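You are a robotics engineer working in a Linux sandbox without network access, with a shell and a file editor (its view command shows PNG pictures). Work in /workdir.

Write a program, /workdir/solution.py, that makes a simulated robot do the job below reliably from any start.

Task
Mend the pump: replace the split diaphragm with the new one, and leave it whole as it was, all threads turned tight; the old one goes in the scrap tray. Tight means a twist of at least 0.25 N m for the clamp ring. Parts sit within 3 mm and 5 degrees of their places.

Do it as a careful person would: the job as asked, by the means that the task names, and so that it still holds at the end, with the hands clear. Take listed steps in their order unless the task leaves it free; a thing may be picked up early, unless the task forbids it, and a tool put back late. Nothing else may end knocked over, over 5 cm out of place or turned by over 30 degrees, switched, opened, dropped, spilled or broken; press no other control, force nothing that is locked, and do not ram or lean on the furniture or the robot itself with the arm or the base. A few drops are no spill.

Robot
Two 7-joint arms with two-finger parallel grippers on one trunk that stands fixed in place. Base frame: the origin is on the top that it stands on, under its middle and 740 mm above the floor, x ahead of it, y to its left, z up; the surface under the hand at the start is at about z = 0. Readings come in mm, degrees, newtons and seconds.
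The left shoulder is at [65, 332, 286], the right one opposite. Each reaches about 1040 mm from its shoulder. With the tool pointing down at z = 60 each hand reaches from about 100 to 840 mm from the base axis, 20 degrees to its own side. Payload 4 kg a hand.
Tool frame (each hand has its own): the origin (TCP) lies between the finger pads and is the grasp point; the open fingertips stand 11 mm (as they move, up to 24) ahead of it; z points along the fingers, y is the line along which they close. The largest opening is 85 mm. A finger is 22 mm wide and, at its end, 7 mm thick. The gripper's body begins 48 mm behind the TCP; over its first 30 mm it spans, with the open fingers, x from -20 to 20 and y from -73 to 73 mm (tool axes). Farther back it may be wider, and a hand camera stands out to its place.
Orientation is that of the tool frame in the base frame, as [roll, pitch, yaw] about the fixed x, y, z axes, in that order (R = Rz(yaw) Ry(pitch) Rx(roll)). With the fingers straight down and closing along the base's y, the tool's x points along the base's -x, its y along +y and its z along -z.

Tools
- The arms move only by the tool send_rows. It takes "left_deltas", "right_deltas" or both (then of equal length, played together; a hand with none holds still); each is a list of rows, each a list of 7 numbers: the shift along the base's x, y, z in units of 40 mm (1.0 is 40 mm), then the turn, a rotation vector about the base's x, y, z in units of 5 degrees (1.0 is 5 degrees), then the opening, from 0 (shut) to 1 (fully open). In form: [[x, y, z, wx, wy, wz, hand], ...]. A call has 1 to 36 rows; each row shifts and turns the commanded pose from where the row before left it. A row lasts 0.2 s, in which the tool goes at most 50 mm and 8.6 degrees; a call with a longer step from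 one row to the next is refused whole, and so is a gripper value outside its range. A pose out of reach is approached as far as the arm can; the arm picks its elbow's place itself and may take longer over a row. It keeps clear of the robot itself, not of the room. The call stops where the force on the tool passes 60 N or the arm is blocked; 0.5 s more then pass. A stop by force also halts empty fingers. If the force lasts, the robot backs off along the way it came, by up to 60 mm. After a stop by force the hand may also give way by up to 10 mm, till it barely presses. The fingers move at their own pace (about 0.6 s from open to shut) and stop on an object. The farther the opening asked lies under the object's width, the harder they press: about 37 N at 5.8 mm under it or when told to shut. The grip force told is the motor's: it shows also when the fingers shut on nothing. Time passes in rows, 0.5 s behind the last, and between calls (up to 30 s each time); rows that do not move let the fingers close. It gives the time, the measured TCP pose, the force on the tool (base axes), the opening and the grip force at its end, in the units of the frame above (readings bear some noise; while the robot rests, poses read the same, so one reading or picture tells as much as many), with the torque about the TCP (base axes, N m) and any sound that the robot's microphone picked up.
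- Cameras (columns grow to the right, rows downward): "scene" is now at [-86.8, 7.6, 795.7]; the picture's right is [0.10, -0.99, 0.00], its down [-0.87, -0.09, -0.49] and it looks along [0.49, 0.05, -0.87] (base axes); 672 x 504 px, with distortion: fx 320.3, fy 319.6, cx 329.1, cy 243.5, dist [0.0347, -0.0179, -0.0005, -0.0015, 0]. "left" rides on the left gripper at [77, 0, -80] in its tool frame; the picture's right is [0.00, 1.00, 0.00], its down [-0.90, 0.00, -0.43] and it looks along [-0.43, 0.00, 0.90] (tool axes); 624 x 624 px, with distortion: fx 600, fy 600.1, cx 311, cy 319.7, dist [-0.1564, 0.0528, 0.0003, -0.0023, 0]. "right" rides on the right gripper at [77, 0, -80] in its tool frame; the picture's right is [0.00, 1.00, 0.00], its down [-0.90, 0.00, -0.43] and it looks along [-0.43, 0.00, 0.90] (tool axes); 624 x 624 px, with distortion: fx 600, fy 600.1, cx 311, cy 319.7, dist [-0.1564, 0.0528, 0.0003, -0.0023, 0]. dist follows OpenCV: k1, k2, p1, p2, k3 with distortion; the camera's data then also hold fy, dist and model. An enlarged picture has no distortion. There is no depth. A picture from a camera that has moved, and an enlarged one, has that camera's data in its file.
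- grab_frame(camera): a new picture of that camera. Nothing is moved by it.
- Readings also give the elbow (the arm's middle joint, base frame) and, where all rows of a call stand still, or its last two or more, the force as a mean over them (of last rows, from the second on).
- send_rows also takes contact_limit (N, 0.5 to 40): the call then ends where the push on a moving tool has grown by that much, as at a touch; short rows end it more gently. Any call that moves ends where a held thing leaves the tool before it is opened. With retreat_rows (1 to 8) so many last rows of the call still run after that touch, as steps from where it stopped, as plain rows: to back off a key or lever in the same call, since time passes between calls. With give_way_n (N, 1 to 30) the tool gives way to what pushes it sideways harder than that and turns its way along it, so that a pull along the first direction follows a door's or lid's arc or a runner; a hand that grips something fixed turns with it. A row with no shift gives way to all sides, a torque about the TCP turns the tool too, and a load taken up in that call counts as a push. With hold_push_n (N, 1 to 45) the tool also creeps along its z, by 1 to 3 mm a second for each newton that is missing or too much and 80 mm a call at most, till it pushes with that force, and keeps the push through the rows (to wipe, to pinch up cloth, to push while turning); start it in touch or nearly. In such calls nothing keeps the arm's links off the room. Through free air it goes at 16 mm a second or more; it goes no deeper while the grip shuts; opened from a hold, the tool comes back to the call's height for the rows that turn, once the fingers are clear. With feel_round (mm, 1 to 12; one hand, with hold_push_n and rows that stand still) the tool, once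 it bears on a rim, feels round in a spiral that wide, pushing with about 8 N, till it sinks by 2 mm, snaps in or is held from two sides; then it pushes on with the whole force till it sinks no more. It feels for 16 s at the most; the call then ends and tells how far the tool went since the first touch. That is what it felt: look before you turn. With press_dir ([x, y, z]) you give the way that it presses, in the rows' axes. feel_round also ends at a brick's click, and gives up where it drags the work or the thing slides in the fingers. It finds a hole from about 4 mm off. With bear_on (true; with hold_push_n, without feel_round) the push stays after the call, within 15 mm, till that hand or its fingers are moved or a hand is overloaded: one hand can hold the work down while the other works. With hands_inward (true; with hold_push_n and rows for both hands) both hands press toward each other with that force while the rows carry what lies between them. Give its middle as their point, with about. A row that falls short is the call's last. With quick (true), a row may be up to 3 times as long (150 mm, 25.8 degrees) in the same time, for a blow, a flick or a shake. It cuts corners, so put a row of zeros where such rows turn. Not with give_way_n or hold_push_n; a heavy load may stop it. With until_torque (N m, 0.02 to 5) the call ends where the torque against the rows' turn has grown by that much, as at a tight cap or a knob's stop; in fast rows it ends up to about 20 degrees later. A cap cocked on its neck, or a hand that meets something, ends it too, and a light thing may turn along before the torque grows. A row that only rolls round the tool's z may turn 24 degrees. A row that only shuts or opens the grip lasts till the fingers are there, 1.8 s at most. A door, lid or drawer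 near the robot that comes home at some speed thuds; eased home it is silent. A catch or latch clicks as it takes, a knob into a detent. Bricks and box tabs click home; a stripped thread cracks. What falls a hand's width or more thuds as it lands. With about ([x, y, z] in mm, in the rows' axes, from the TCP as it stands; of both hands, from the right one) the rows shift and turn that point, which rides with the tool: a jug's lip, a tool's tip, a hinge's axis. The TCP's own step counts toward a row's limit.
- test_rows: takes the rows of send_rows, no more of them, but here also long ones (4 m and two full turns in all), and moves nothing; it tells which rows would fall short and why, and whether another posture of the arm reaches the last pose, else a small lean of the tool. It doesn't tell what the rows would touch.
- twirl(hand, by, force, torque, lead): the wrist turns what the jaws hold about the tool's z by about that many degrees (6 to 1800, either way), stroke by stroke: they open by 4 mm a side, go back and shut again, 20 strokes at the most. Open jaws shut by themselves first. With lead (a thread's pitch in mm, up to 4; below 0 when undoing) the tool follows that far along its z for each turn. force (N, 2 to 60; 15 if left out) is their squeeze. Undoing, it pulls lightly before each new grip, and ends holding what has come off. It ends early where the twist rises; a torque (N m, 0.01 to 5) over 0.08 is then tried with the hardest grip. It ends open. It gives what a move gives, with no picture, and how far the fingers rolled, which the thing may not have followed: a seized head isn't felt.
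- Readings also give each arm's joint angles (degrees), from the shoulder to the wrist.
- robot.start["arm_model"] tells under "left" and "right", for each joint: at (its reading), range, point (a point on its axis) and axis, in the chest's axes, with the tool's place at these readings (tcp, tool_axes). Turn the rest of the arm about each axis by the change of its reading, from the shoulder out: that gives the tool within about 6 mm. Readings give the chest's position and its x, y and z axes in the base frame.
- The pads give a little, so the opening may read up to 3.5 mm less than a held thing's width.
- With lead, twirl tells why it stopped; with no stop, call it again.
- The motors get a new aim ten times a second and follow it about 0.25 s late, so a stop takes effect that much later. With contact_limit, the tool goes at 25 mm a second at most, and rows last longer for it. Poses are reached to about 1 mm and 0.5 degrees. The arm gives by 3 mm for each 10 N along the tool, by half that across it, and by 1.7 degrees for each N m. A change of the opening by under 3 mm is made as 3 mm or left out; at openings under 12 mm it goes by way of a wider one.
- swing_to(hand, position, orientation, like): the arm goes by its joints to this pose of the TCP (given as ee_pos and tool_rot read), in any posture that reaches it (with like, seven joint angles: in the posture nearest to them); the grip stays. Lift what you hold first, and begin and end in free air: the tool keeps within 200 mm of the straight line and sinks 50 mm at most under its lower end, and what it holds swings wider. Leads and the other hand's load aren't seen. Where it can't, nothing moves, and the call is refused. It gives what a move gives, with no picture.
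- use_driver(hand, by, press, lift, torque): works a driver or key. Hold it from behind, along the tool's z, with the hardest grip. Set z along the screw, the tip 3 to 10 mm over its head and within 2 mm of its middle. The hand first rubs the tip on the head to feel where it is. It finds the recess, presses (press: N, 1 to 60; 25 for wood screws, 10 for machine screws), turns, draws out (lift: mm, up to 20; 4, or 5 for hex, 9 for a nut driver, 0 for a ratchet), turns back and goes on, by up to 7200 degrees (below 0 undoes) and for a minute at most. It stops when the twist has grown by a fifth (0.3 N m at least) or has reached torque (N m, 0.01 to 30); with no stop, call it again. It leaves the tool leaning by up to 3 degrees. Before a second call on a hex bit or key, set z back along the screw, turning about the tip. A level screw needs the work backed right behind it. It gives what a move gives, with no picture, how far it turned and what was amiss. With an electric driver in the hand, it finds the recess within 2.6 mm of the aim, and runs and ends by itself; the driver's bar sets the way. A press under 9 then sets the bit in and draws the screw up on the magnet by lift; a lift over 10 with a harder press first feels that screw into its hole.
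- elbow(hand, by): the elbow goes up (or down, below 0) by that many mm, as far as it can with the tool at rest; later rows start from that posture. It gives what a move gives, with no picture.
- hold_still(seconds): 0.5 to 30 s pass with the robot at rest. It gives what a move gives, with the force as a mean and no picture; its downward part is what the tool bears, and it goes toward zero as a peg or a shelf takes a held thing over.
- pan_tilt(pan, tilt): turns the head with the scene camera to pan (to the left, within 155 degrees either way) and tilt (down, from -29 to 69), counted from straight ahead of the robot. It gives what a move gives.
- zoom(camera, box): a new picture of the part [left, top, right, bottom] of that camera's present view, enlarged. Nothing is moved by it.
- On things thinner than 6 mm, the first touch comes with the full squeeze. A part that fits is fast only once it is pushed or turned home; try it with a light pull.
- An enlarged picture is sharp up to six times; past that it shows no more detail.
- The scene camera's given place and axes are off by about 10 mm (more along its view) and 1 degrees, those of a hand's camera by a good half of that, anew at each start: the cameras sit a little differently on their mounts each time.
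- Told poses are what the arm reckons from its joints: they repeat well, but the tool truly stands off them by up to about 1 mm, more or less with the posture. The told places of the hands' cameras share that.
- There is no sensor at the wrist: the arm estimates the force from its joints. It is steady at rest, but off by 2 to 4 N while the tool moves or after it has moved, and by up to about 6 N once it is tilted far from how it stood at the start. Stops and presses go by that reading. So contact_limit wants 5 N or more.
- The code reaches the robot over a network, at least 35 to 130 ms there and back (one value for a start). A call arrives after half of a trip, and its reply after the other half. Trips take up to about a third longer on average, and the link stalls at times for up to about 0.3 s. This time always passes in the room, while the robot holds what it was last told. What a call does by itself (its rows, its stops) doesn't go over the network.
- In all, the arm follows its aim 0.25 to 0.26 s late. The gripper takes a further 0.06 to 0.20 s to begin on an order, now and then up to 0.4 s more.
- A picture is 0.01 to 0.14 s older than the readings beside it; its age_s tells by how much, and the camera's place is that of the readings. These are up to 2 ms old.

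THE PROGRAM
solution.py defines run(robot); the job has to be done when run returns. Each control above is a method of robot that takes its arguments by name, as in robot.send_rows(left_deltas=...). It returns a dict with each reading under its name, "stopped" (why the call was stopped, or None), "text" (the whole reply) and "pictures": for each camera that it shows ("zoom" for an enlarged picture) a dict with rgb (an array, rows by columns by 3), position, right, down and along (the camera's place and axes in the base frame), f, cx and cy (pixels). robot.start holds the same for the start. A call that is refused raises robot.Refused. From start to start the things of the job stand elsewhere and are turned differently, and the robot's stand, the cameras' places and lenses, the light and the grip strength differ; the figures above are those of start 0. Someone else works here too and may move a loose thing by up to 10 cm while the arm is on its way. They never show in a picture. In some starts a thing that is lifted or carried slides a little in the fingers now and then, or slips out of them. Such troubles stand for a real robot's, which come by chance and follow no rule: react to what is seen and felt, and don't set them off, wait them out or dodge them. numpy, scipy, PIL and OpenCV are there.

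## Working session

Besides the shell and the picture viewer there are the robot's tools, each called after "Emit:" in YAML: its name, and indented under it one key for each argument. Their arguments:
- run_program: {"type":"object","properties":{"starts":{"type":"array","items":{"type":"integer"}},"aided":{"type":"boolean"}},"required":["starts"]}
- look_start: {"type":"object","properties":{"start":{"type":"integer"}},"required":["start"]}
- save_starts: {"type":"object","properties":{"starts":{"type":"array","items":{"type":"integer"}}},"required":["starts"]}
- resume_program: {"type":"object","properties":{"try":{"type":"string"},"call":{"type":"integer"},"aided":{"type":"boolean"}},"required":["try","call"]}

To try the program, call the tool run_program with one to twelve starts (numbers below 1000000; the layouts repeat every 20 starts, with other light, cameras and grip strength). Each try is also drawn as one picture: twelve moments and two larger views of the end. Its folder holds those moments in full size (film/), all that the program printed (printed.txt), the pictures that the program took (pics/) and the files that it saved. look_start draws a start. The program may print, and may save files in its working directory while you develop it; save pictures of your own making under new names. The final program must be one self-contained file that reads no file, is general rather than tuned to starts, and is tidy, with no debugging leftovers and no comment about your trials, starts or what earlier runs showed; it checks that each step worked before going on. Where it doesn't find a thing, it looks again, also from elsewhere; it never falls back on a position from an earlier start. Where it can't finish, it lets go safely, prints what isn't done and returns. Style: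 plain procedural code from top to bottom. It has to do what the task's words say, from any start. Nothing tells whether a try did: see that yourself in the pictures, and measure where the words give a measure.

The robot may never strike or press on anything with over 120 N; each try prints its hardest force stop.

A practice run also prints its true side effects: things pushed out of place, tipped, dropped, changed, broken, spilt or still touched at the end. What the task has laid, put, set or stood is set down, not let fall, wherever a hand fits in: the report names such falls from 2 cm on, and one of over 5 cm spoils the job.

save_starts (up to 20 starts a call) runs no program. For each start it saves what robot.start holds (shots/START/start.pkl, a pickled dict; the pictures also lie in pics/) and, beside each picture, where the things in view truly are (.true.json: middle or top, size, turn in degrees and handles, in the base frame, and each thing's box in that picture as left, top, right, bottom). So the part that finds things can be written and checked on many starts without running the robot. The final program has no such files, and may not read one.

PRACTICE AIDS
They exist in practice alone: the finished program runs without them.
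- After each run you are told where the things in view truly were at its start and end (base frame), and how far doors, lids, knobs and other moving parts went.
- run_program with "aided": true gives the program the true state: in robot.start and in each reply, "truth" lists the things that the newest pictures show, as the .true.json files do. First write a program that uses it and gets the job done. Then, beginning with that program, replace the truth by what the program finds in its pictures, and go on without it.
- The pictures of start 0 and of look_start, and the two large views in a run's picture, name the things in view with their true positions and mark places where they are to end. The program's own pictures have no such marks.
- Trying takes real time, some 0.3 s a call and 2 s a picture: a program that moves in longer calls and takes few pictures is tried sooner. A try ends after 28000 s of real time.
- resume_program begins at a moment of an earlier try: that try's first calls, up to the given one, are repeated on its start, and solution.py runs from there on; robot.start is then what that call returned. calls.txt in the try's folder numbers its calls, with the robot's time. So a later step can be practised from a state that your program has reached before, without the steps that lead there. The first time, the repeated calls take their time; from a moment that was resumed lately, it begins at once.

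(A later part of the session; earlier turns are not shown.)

View /workdir/v/ver.png

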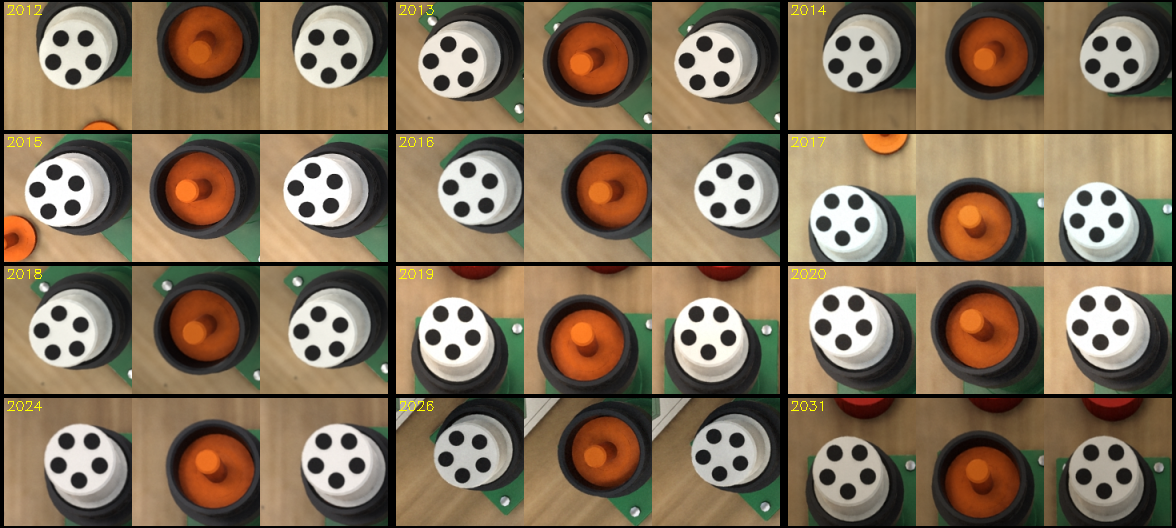

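View /workdir/v/b.png

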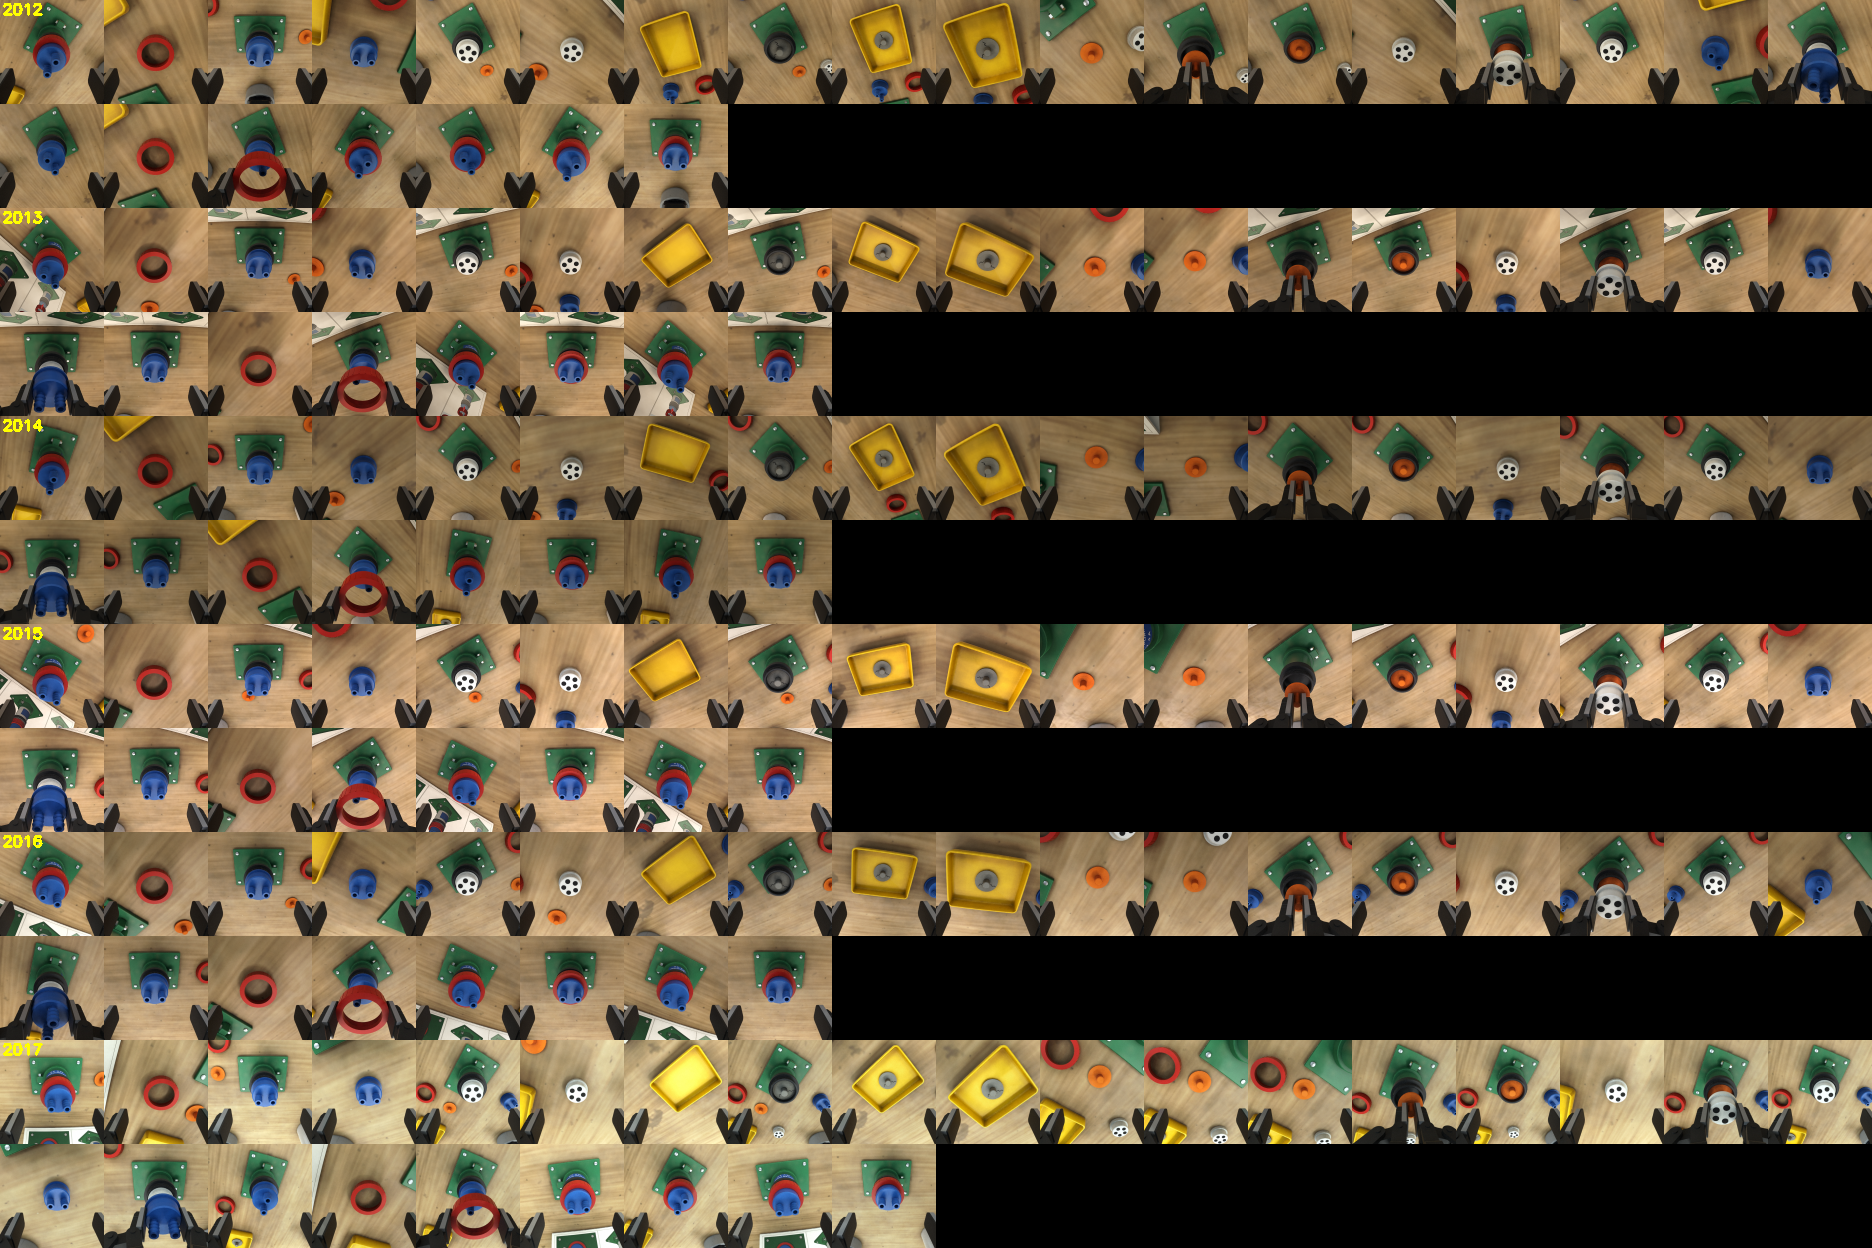

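View /workdir/v/c.png

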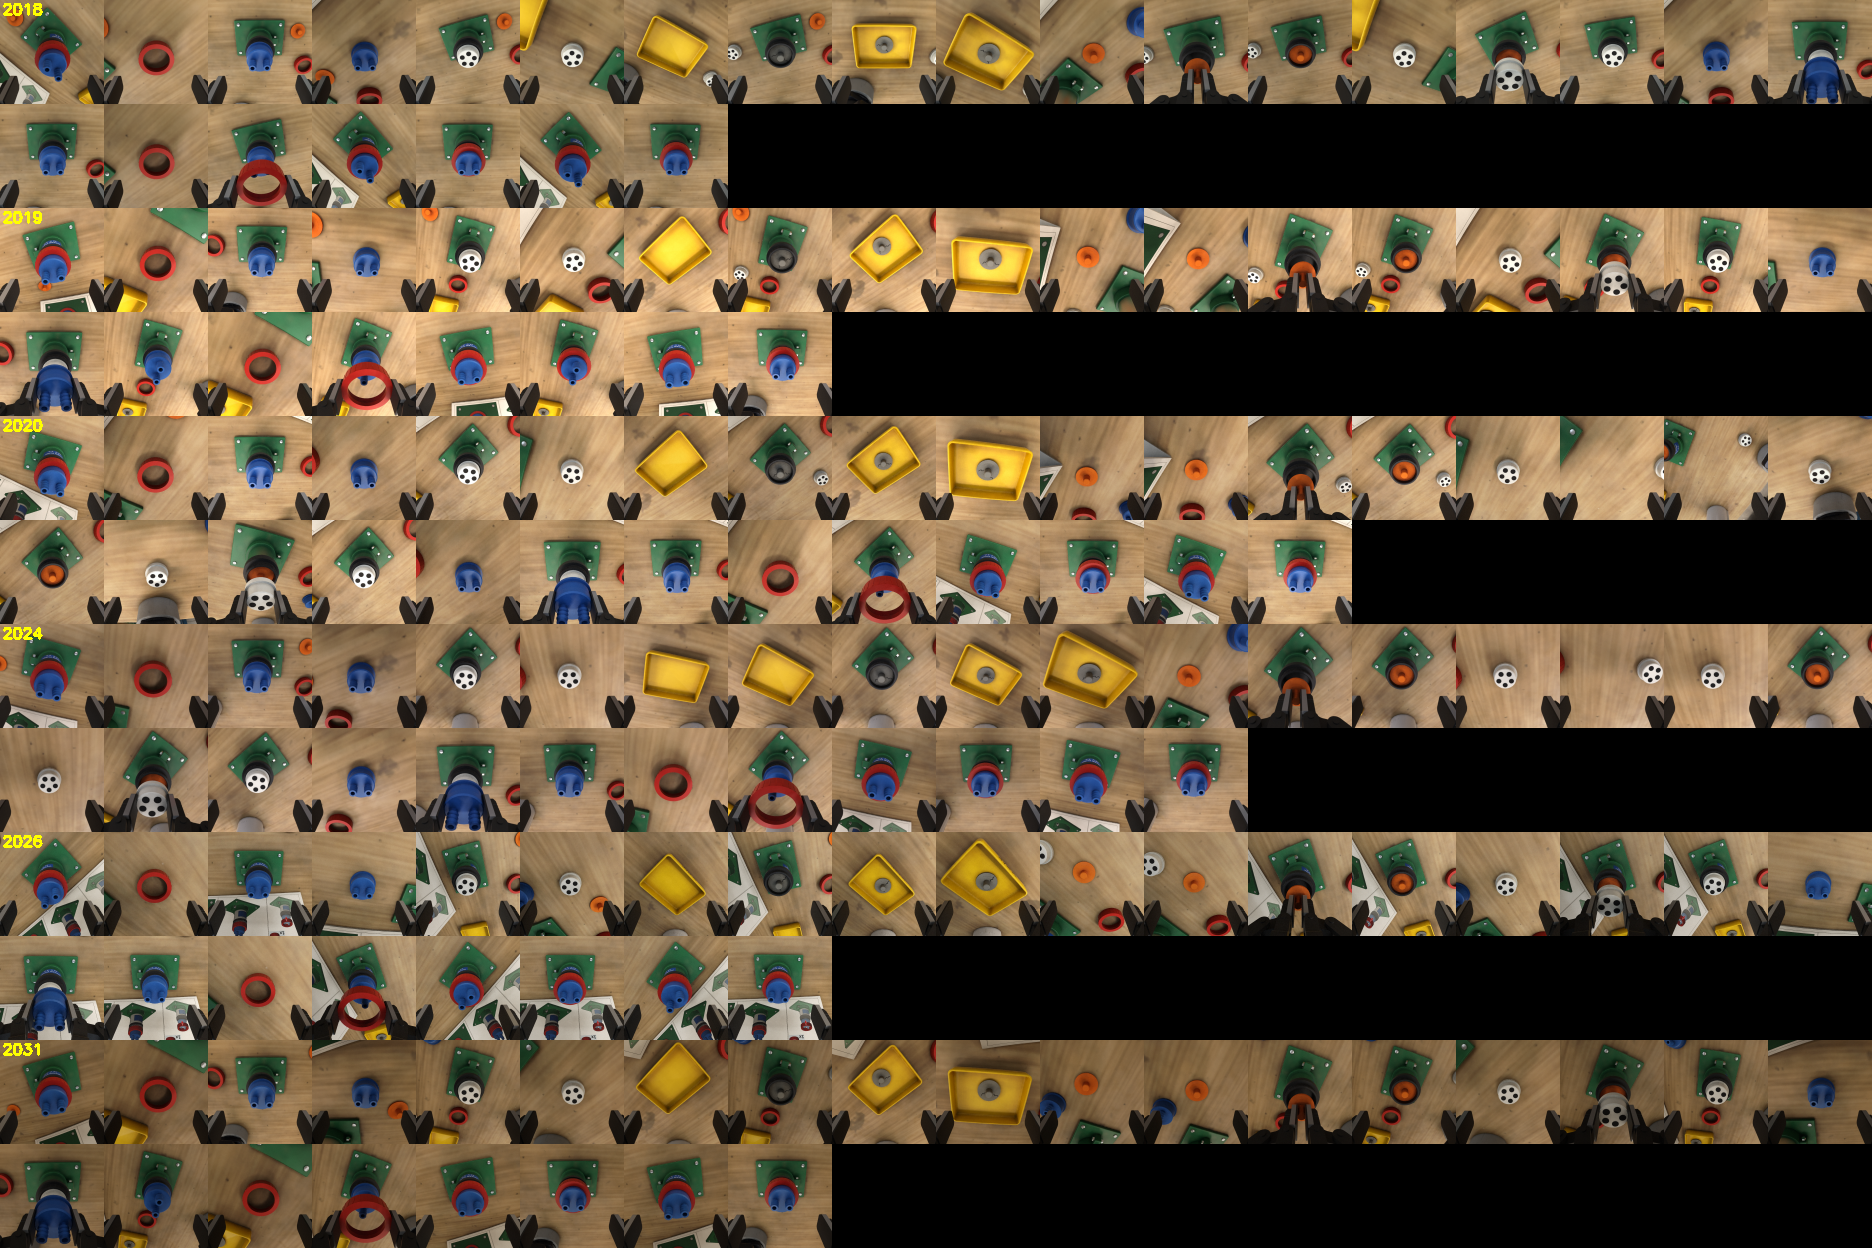

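View /workdir/v/d.png

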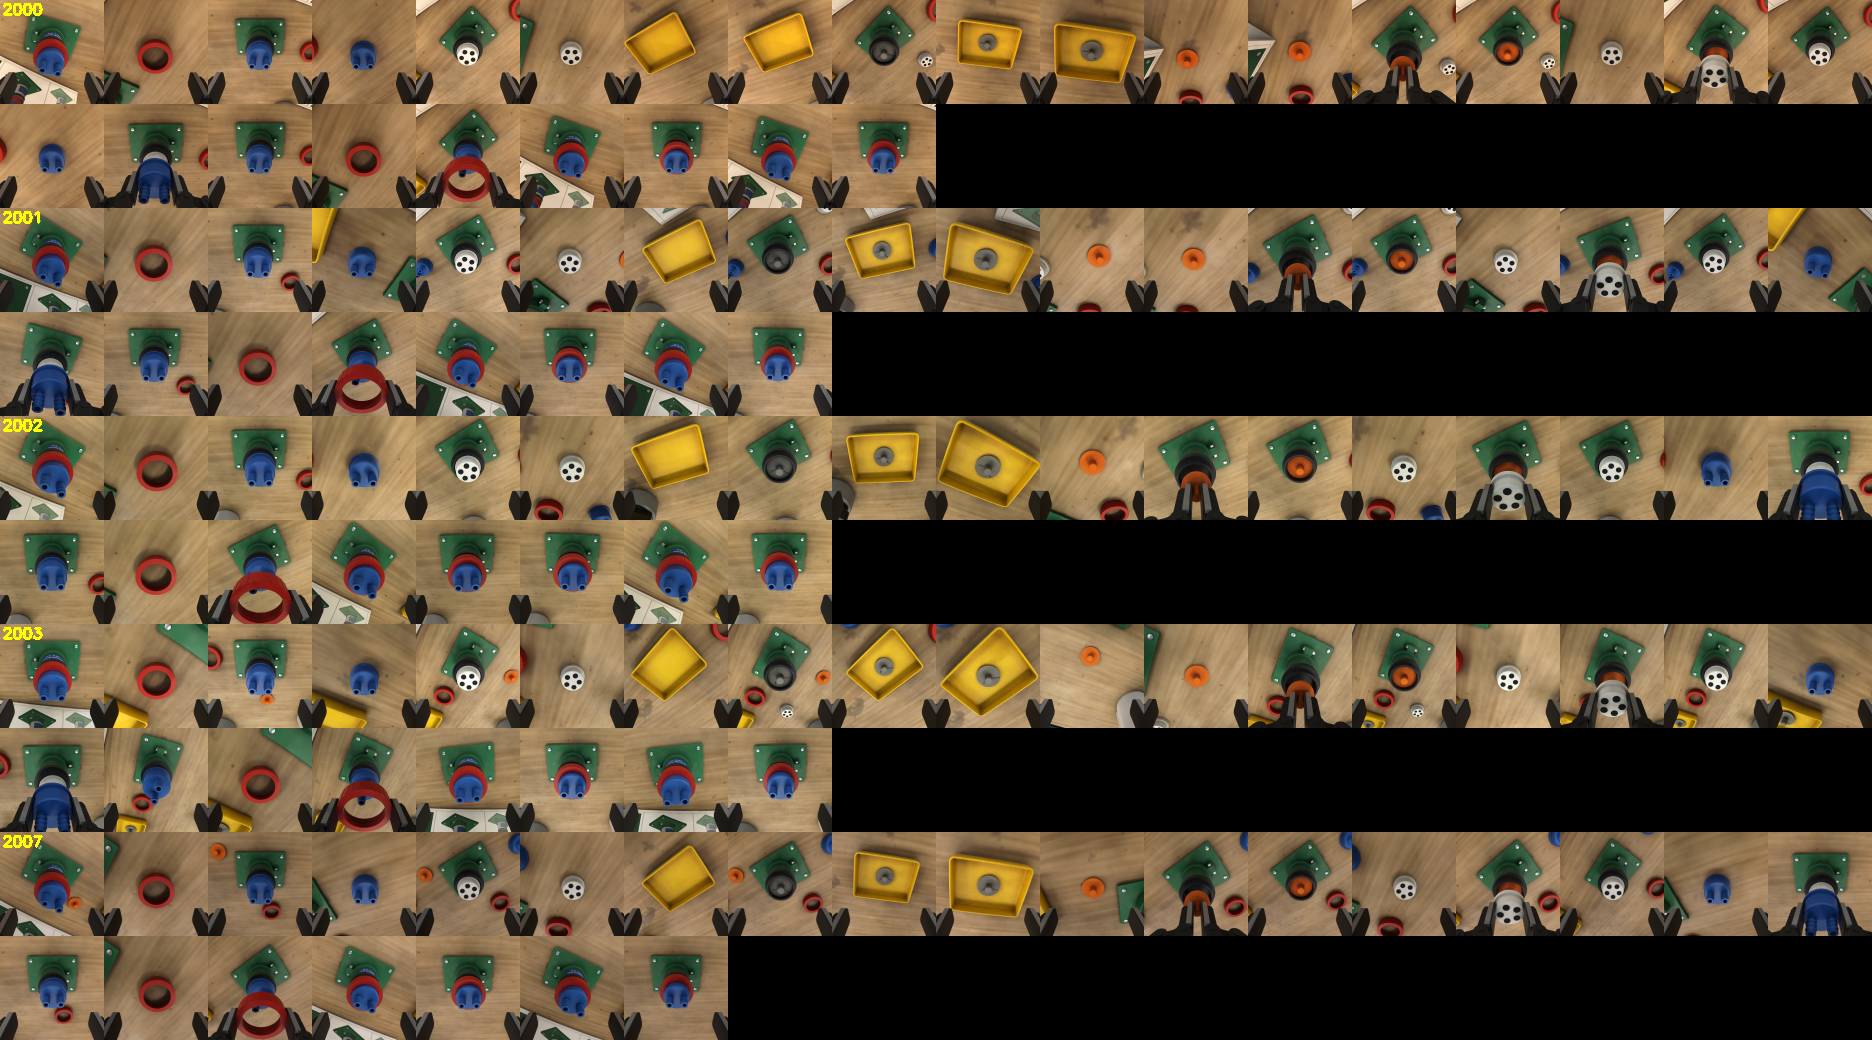

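View /workdir/v/e.png

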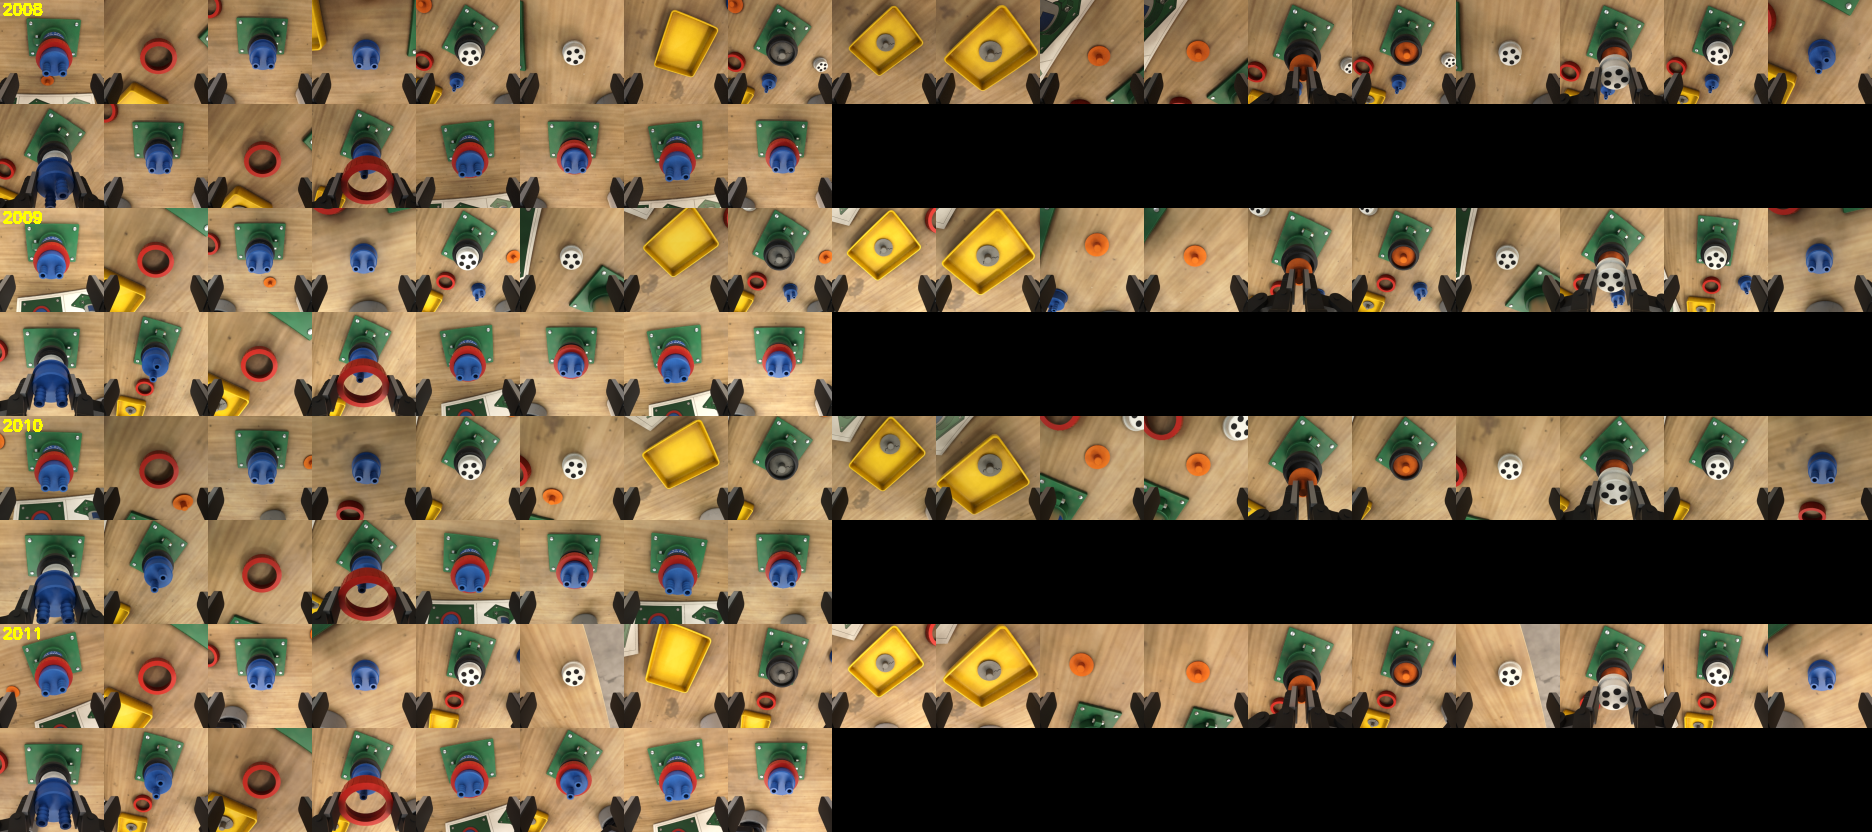

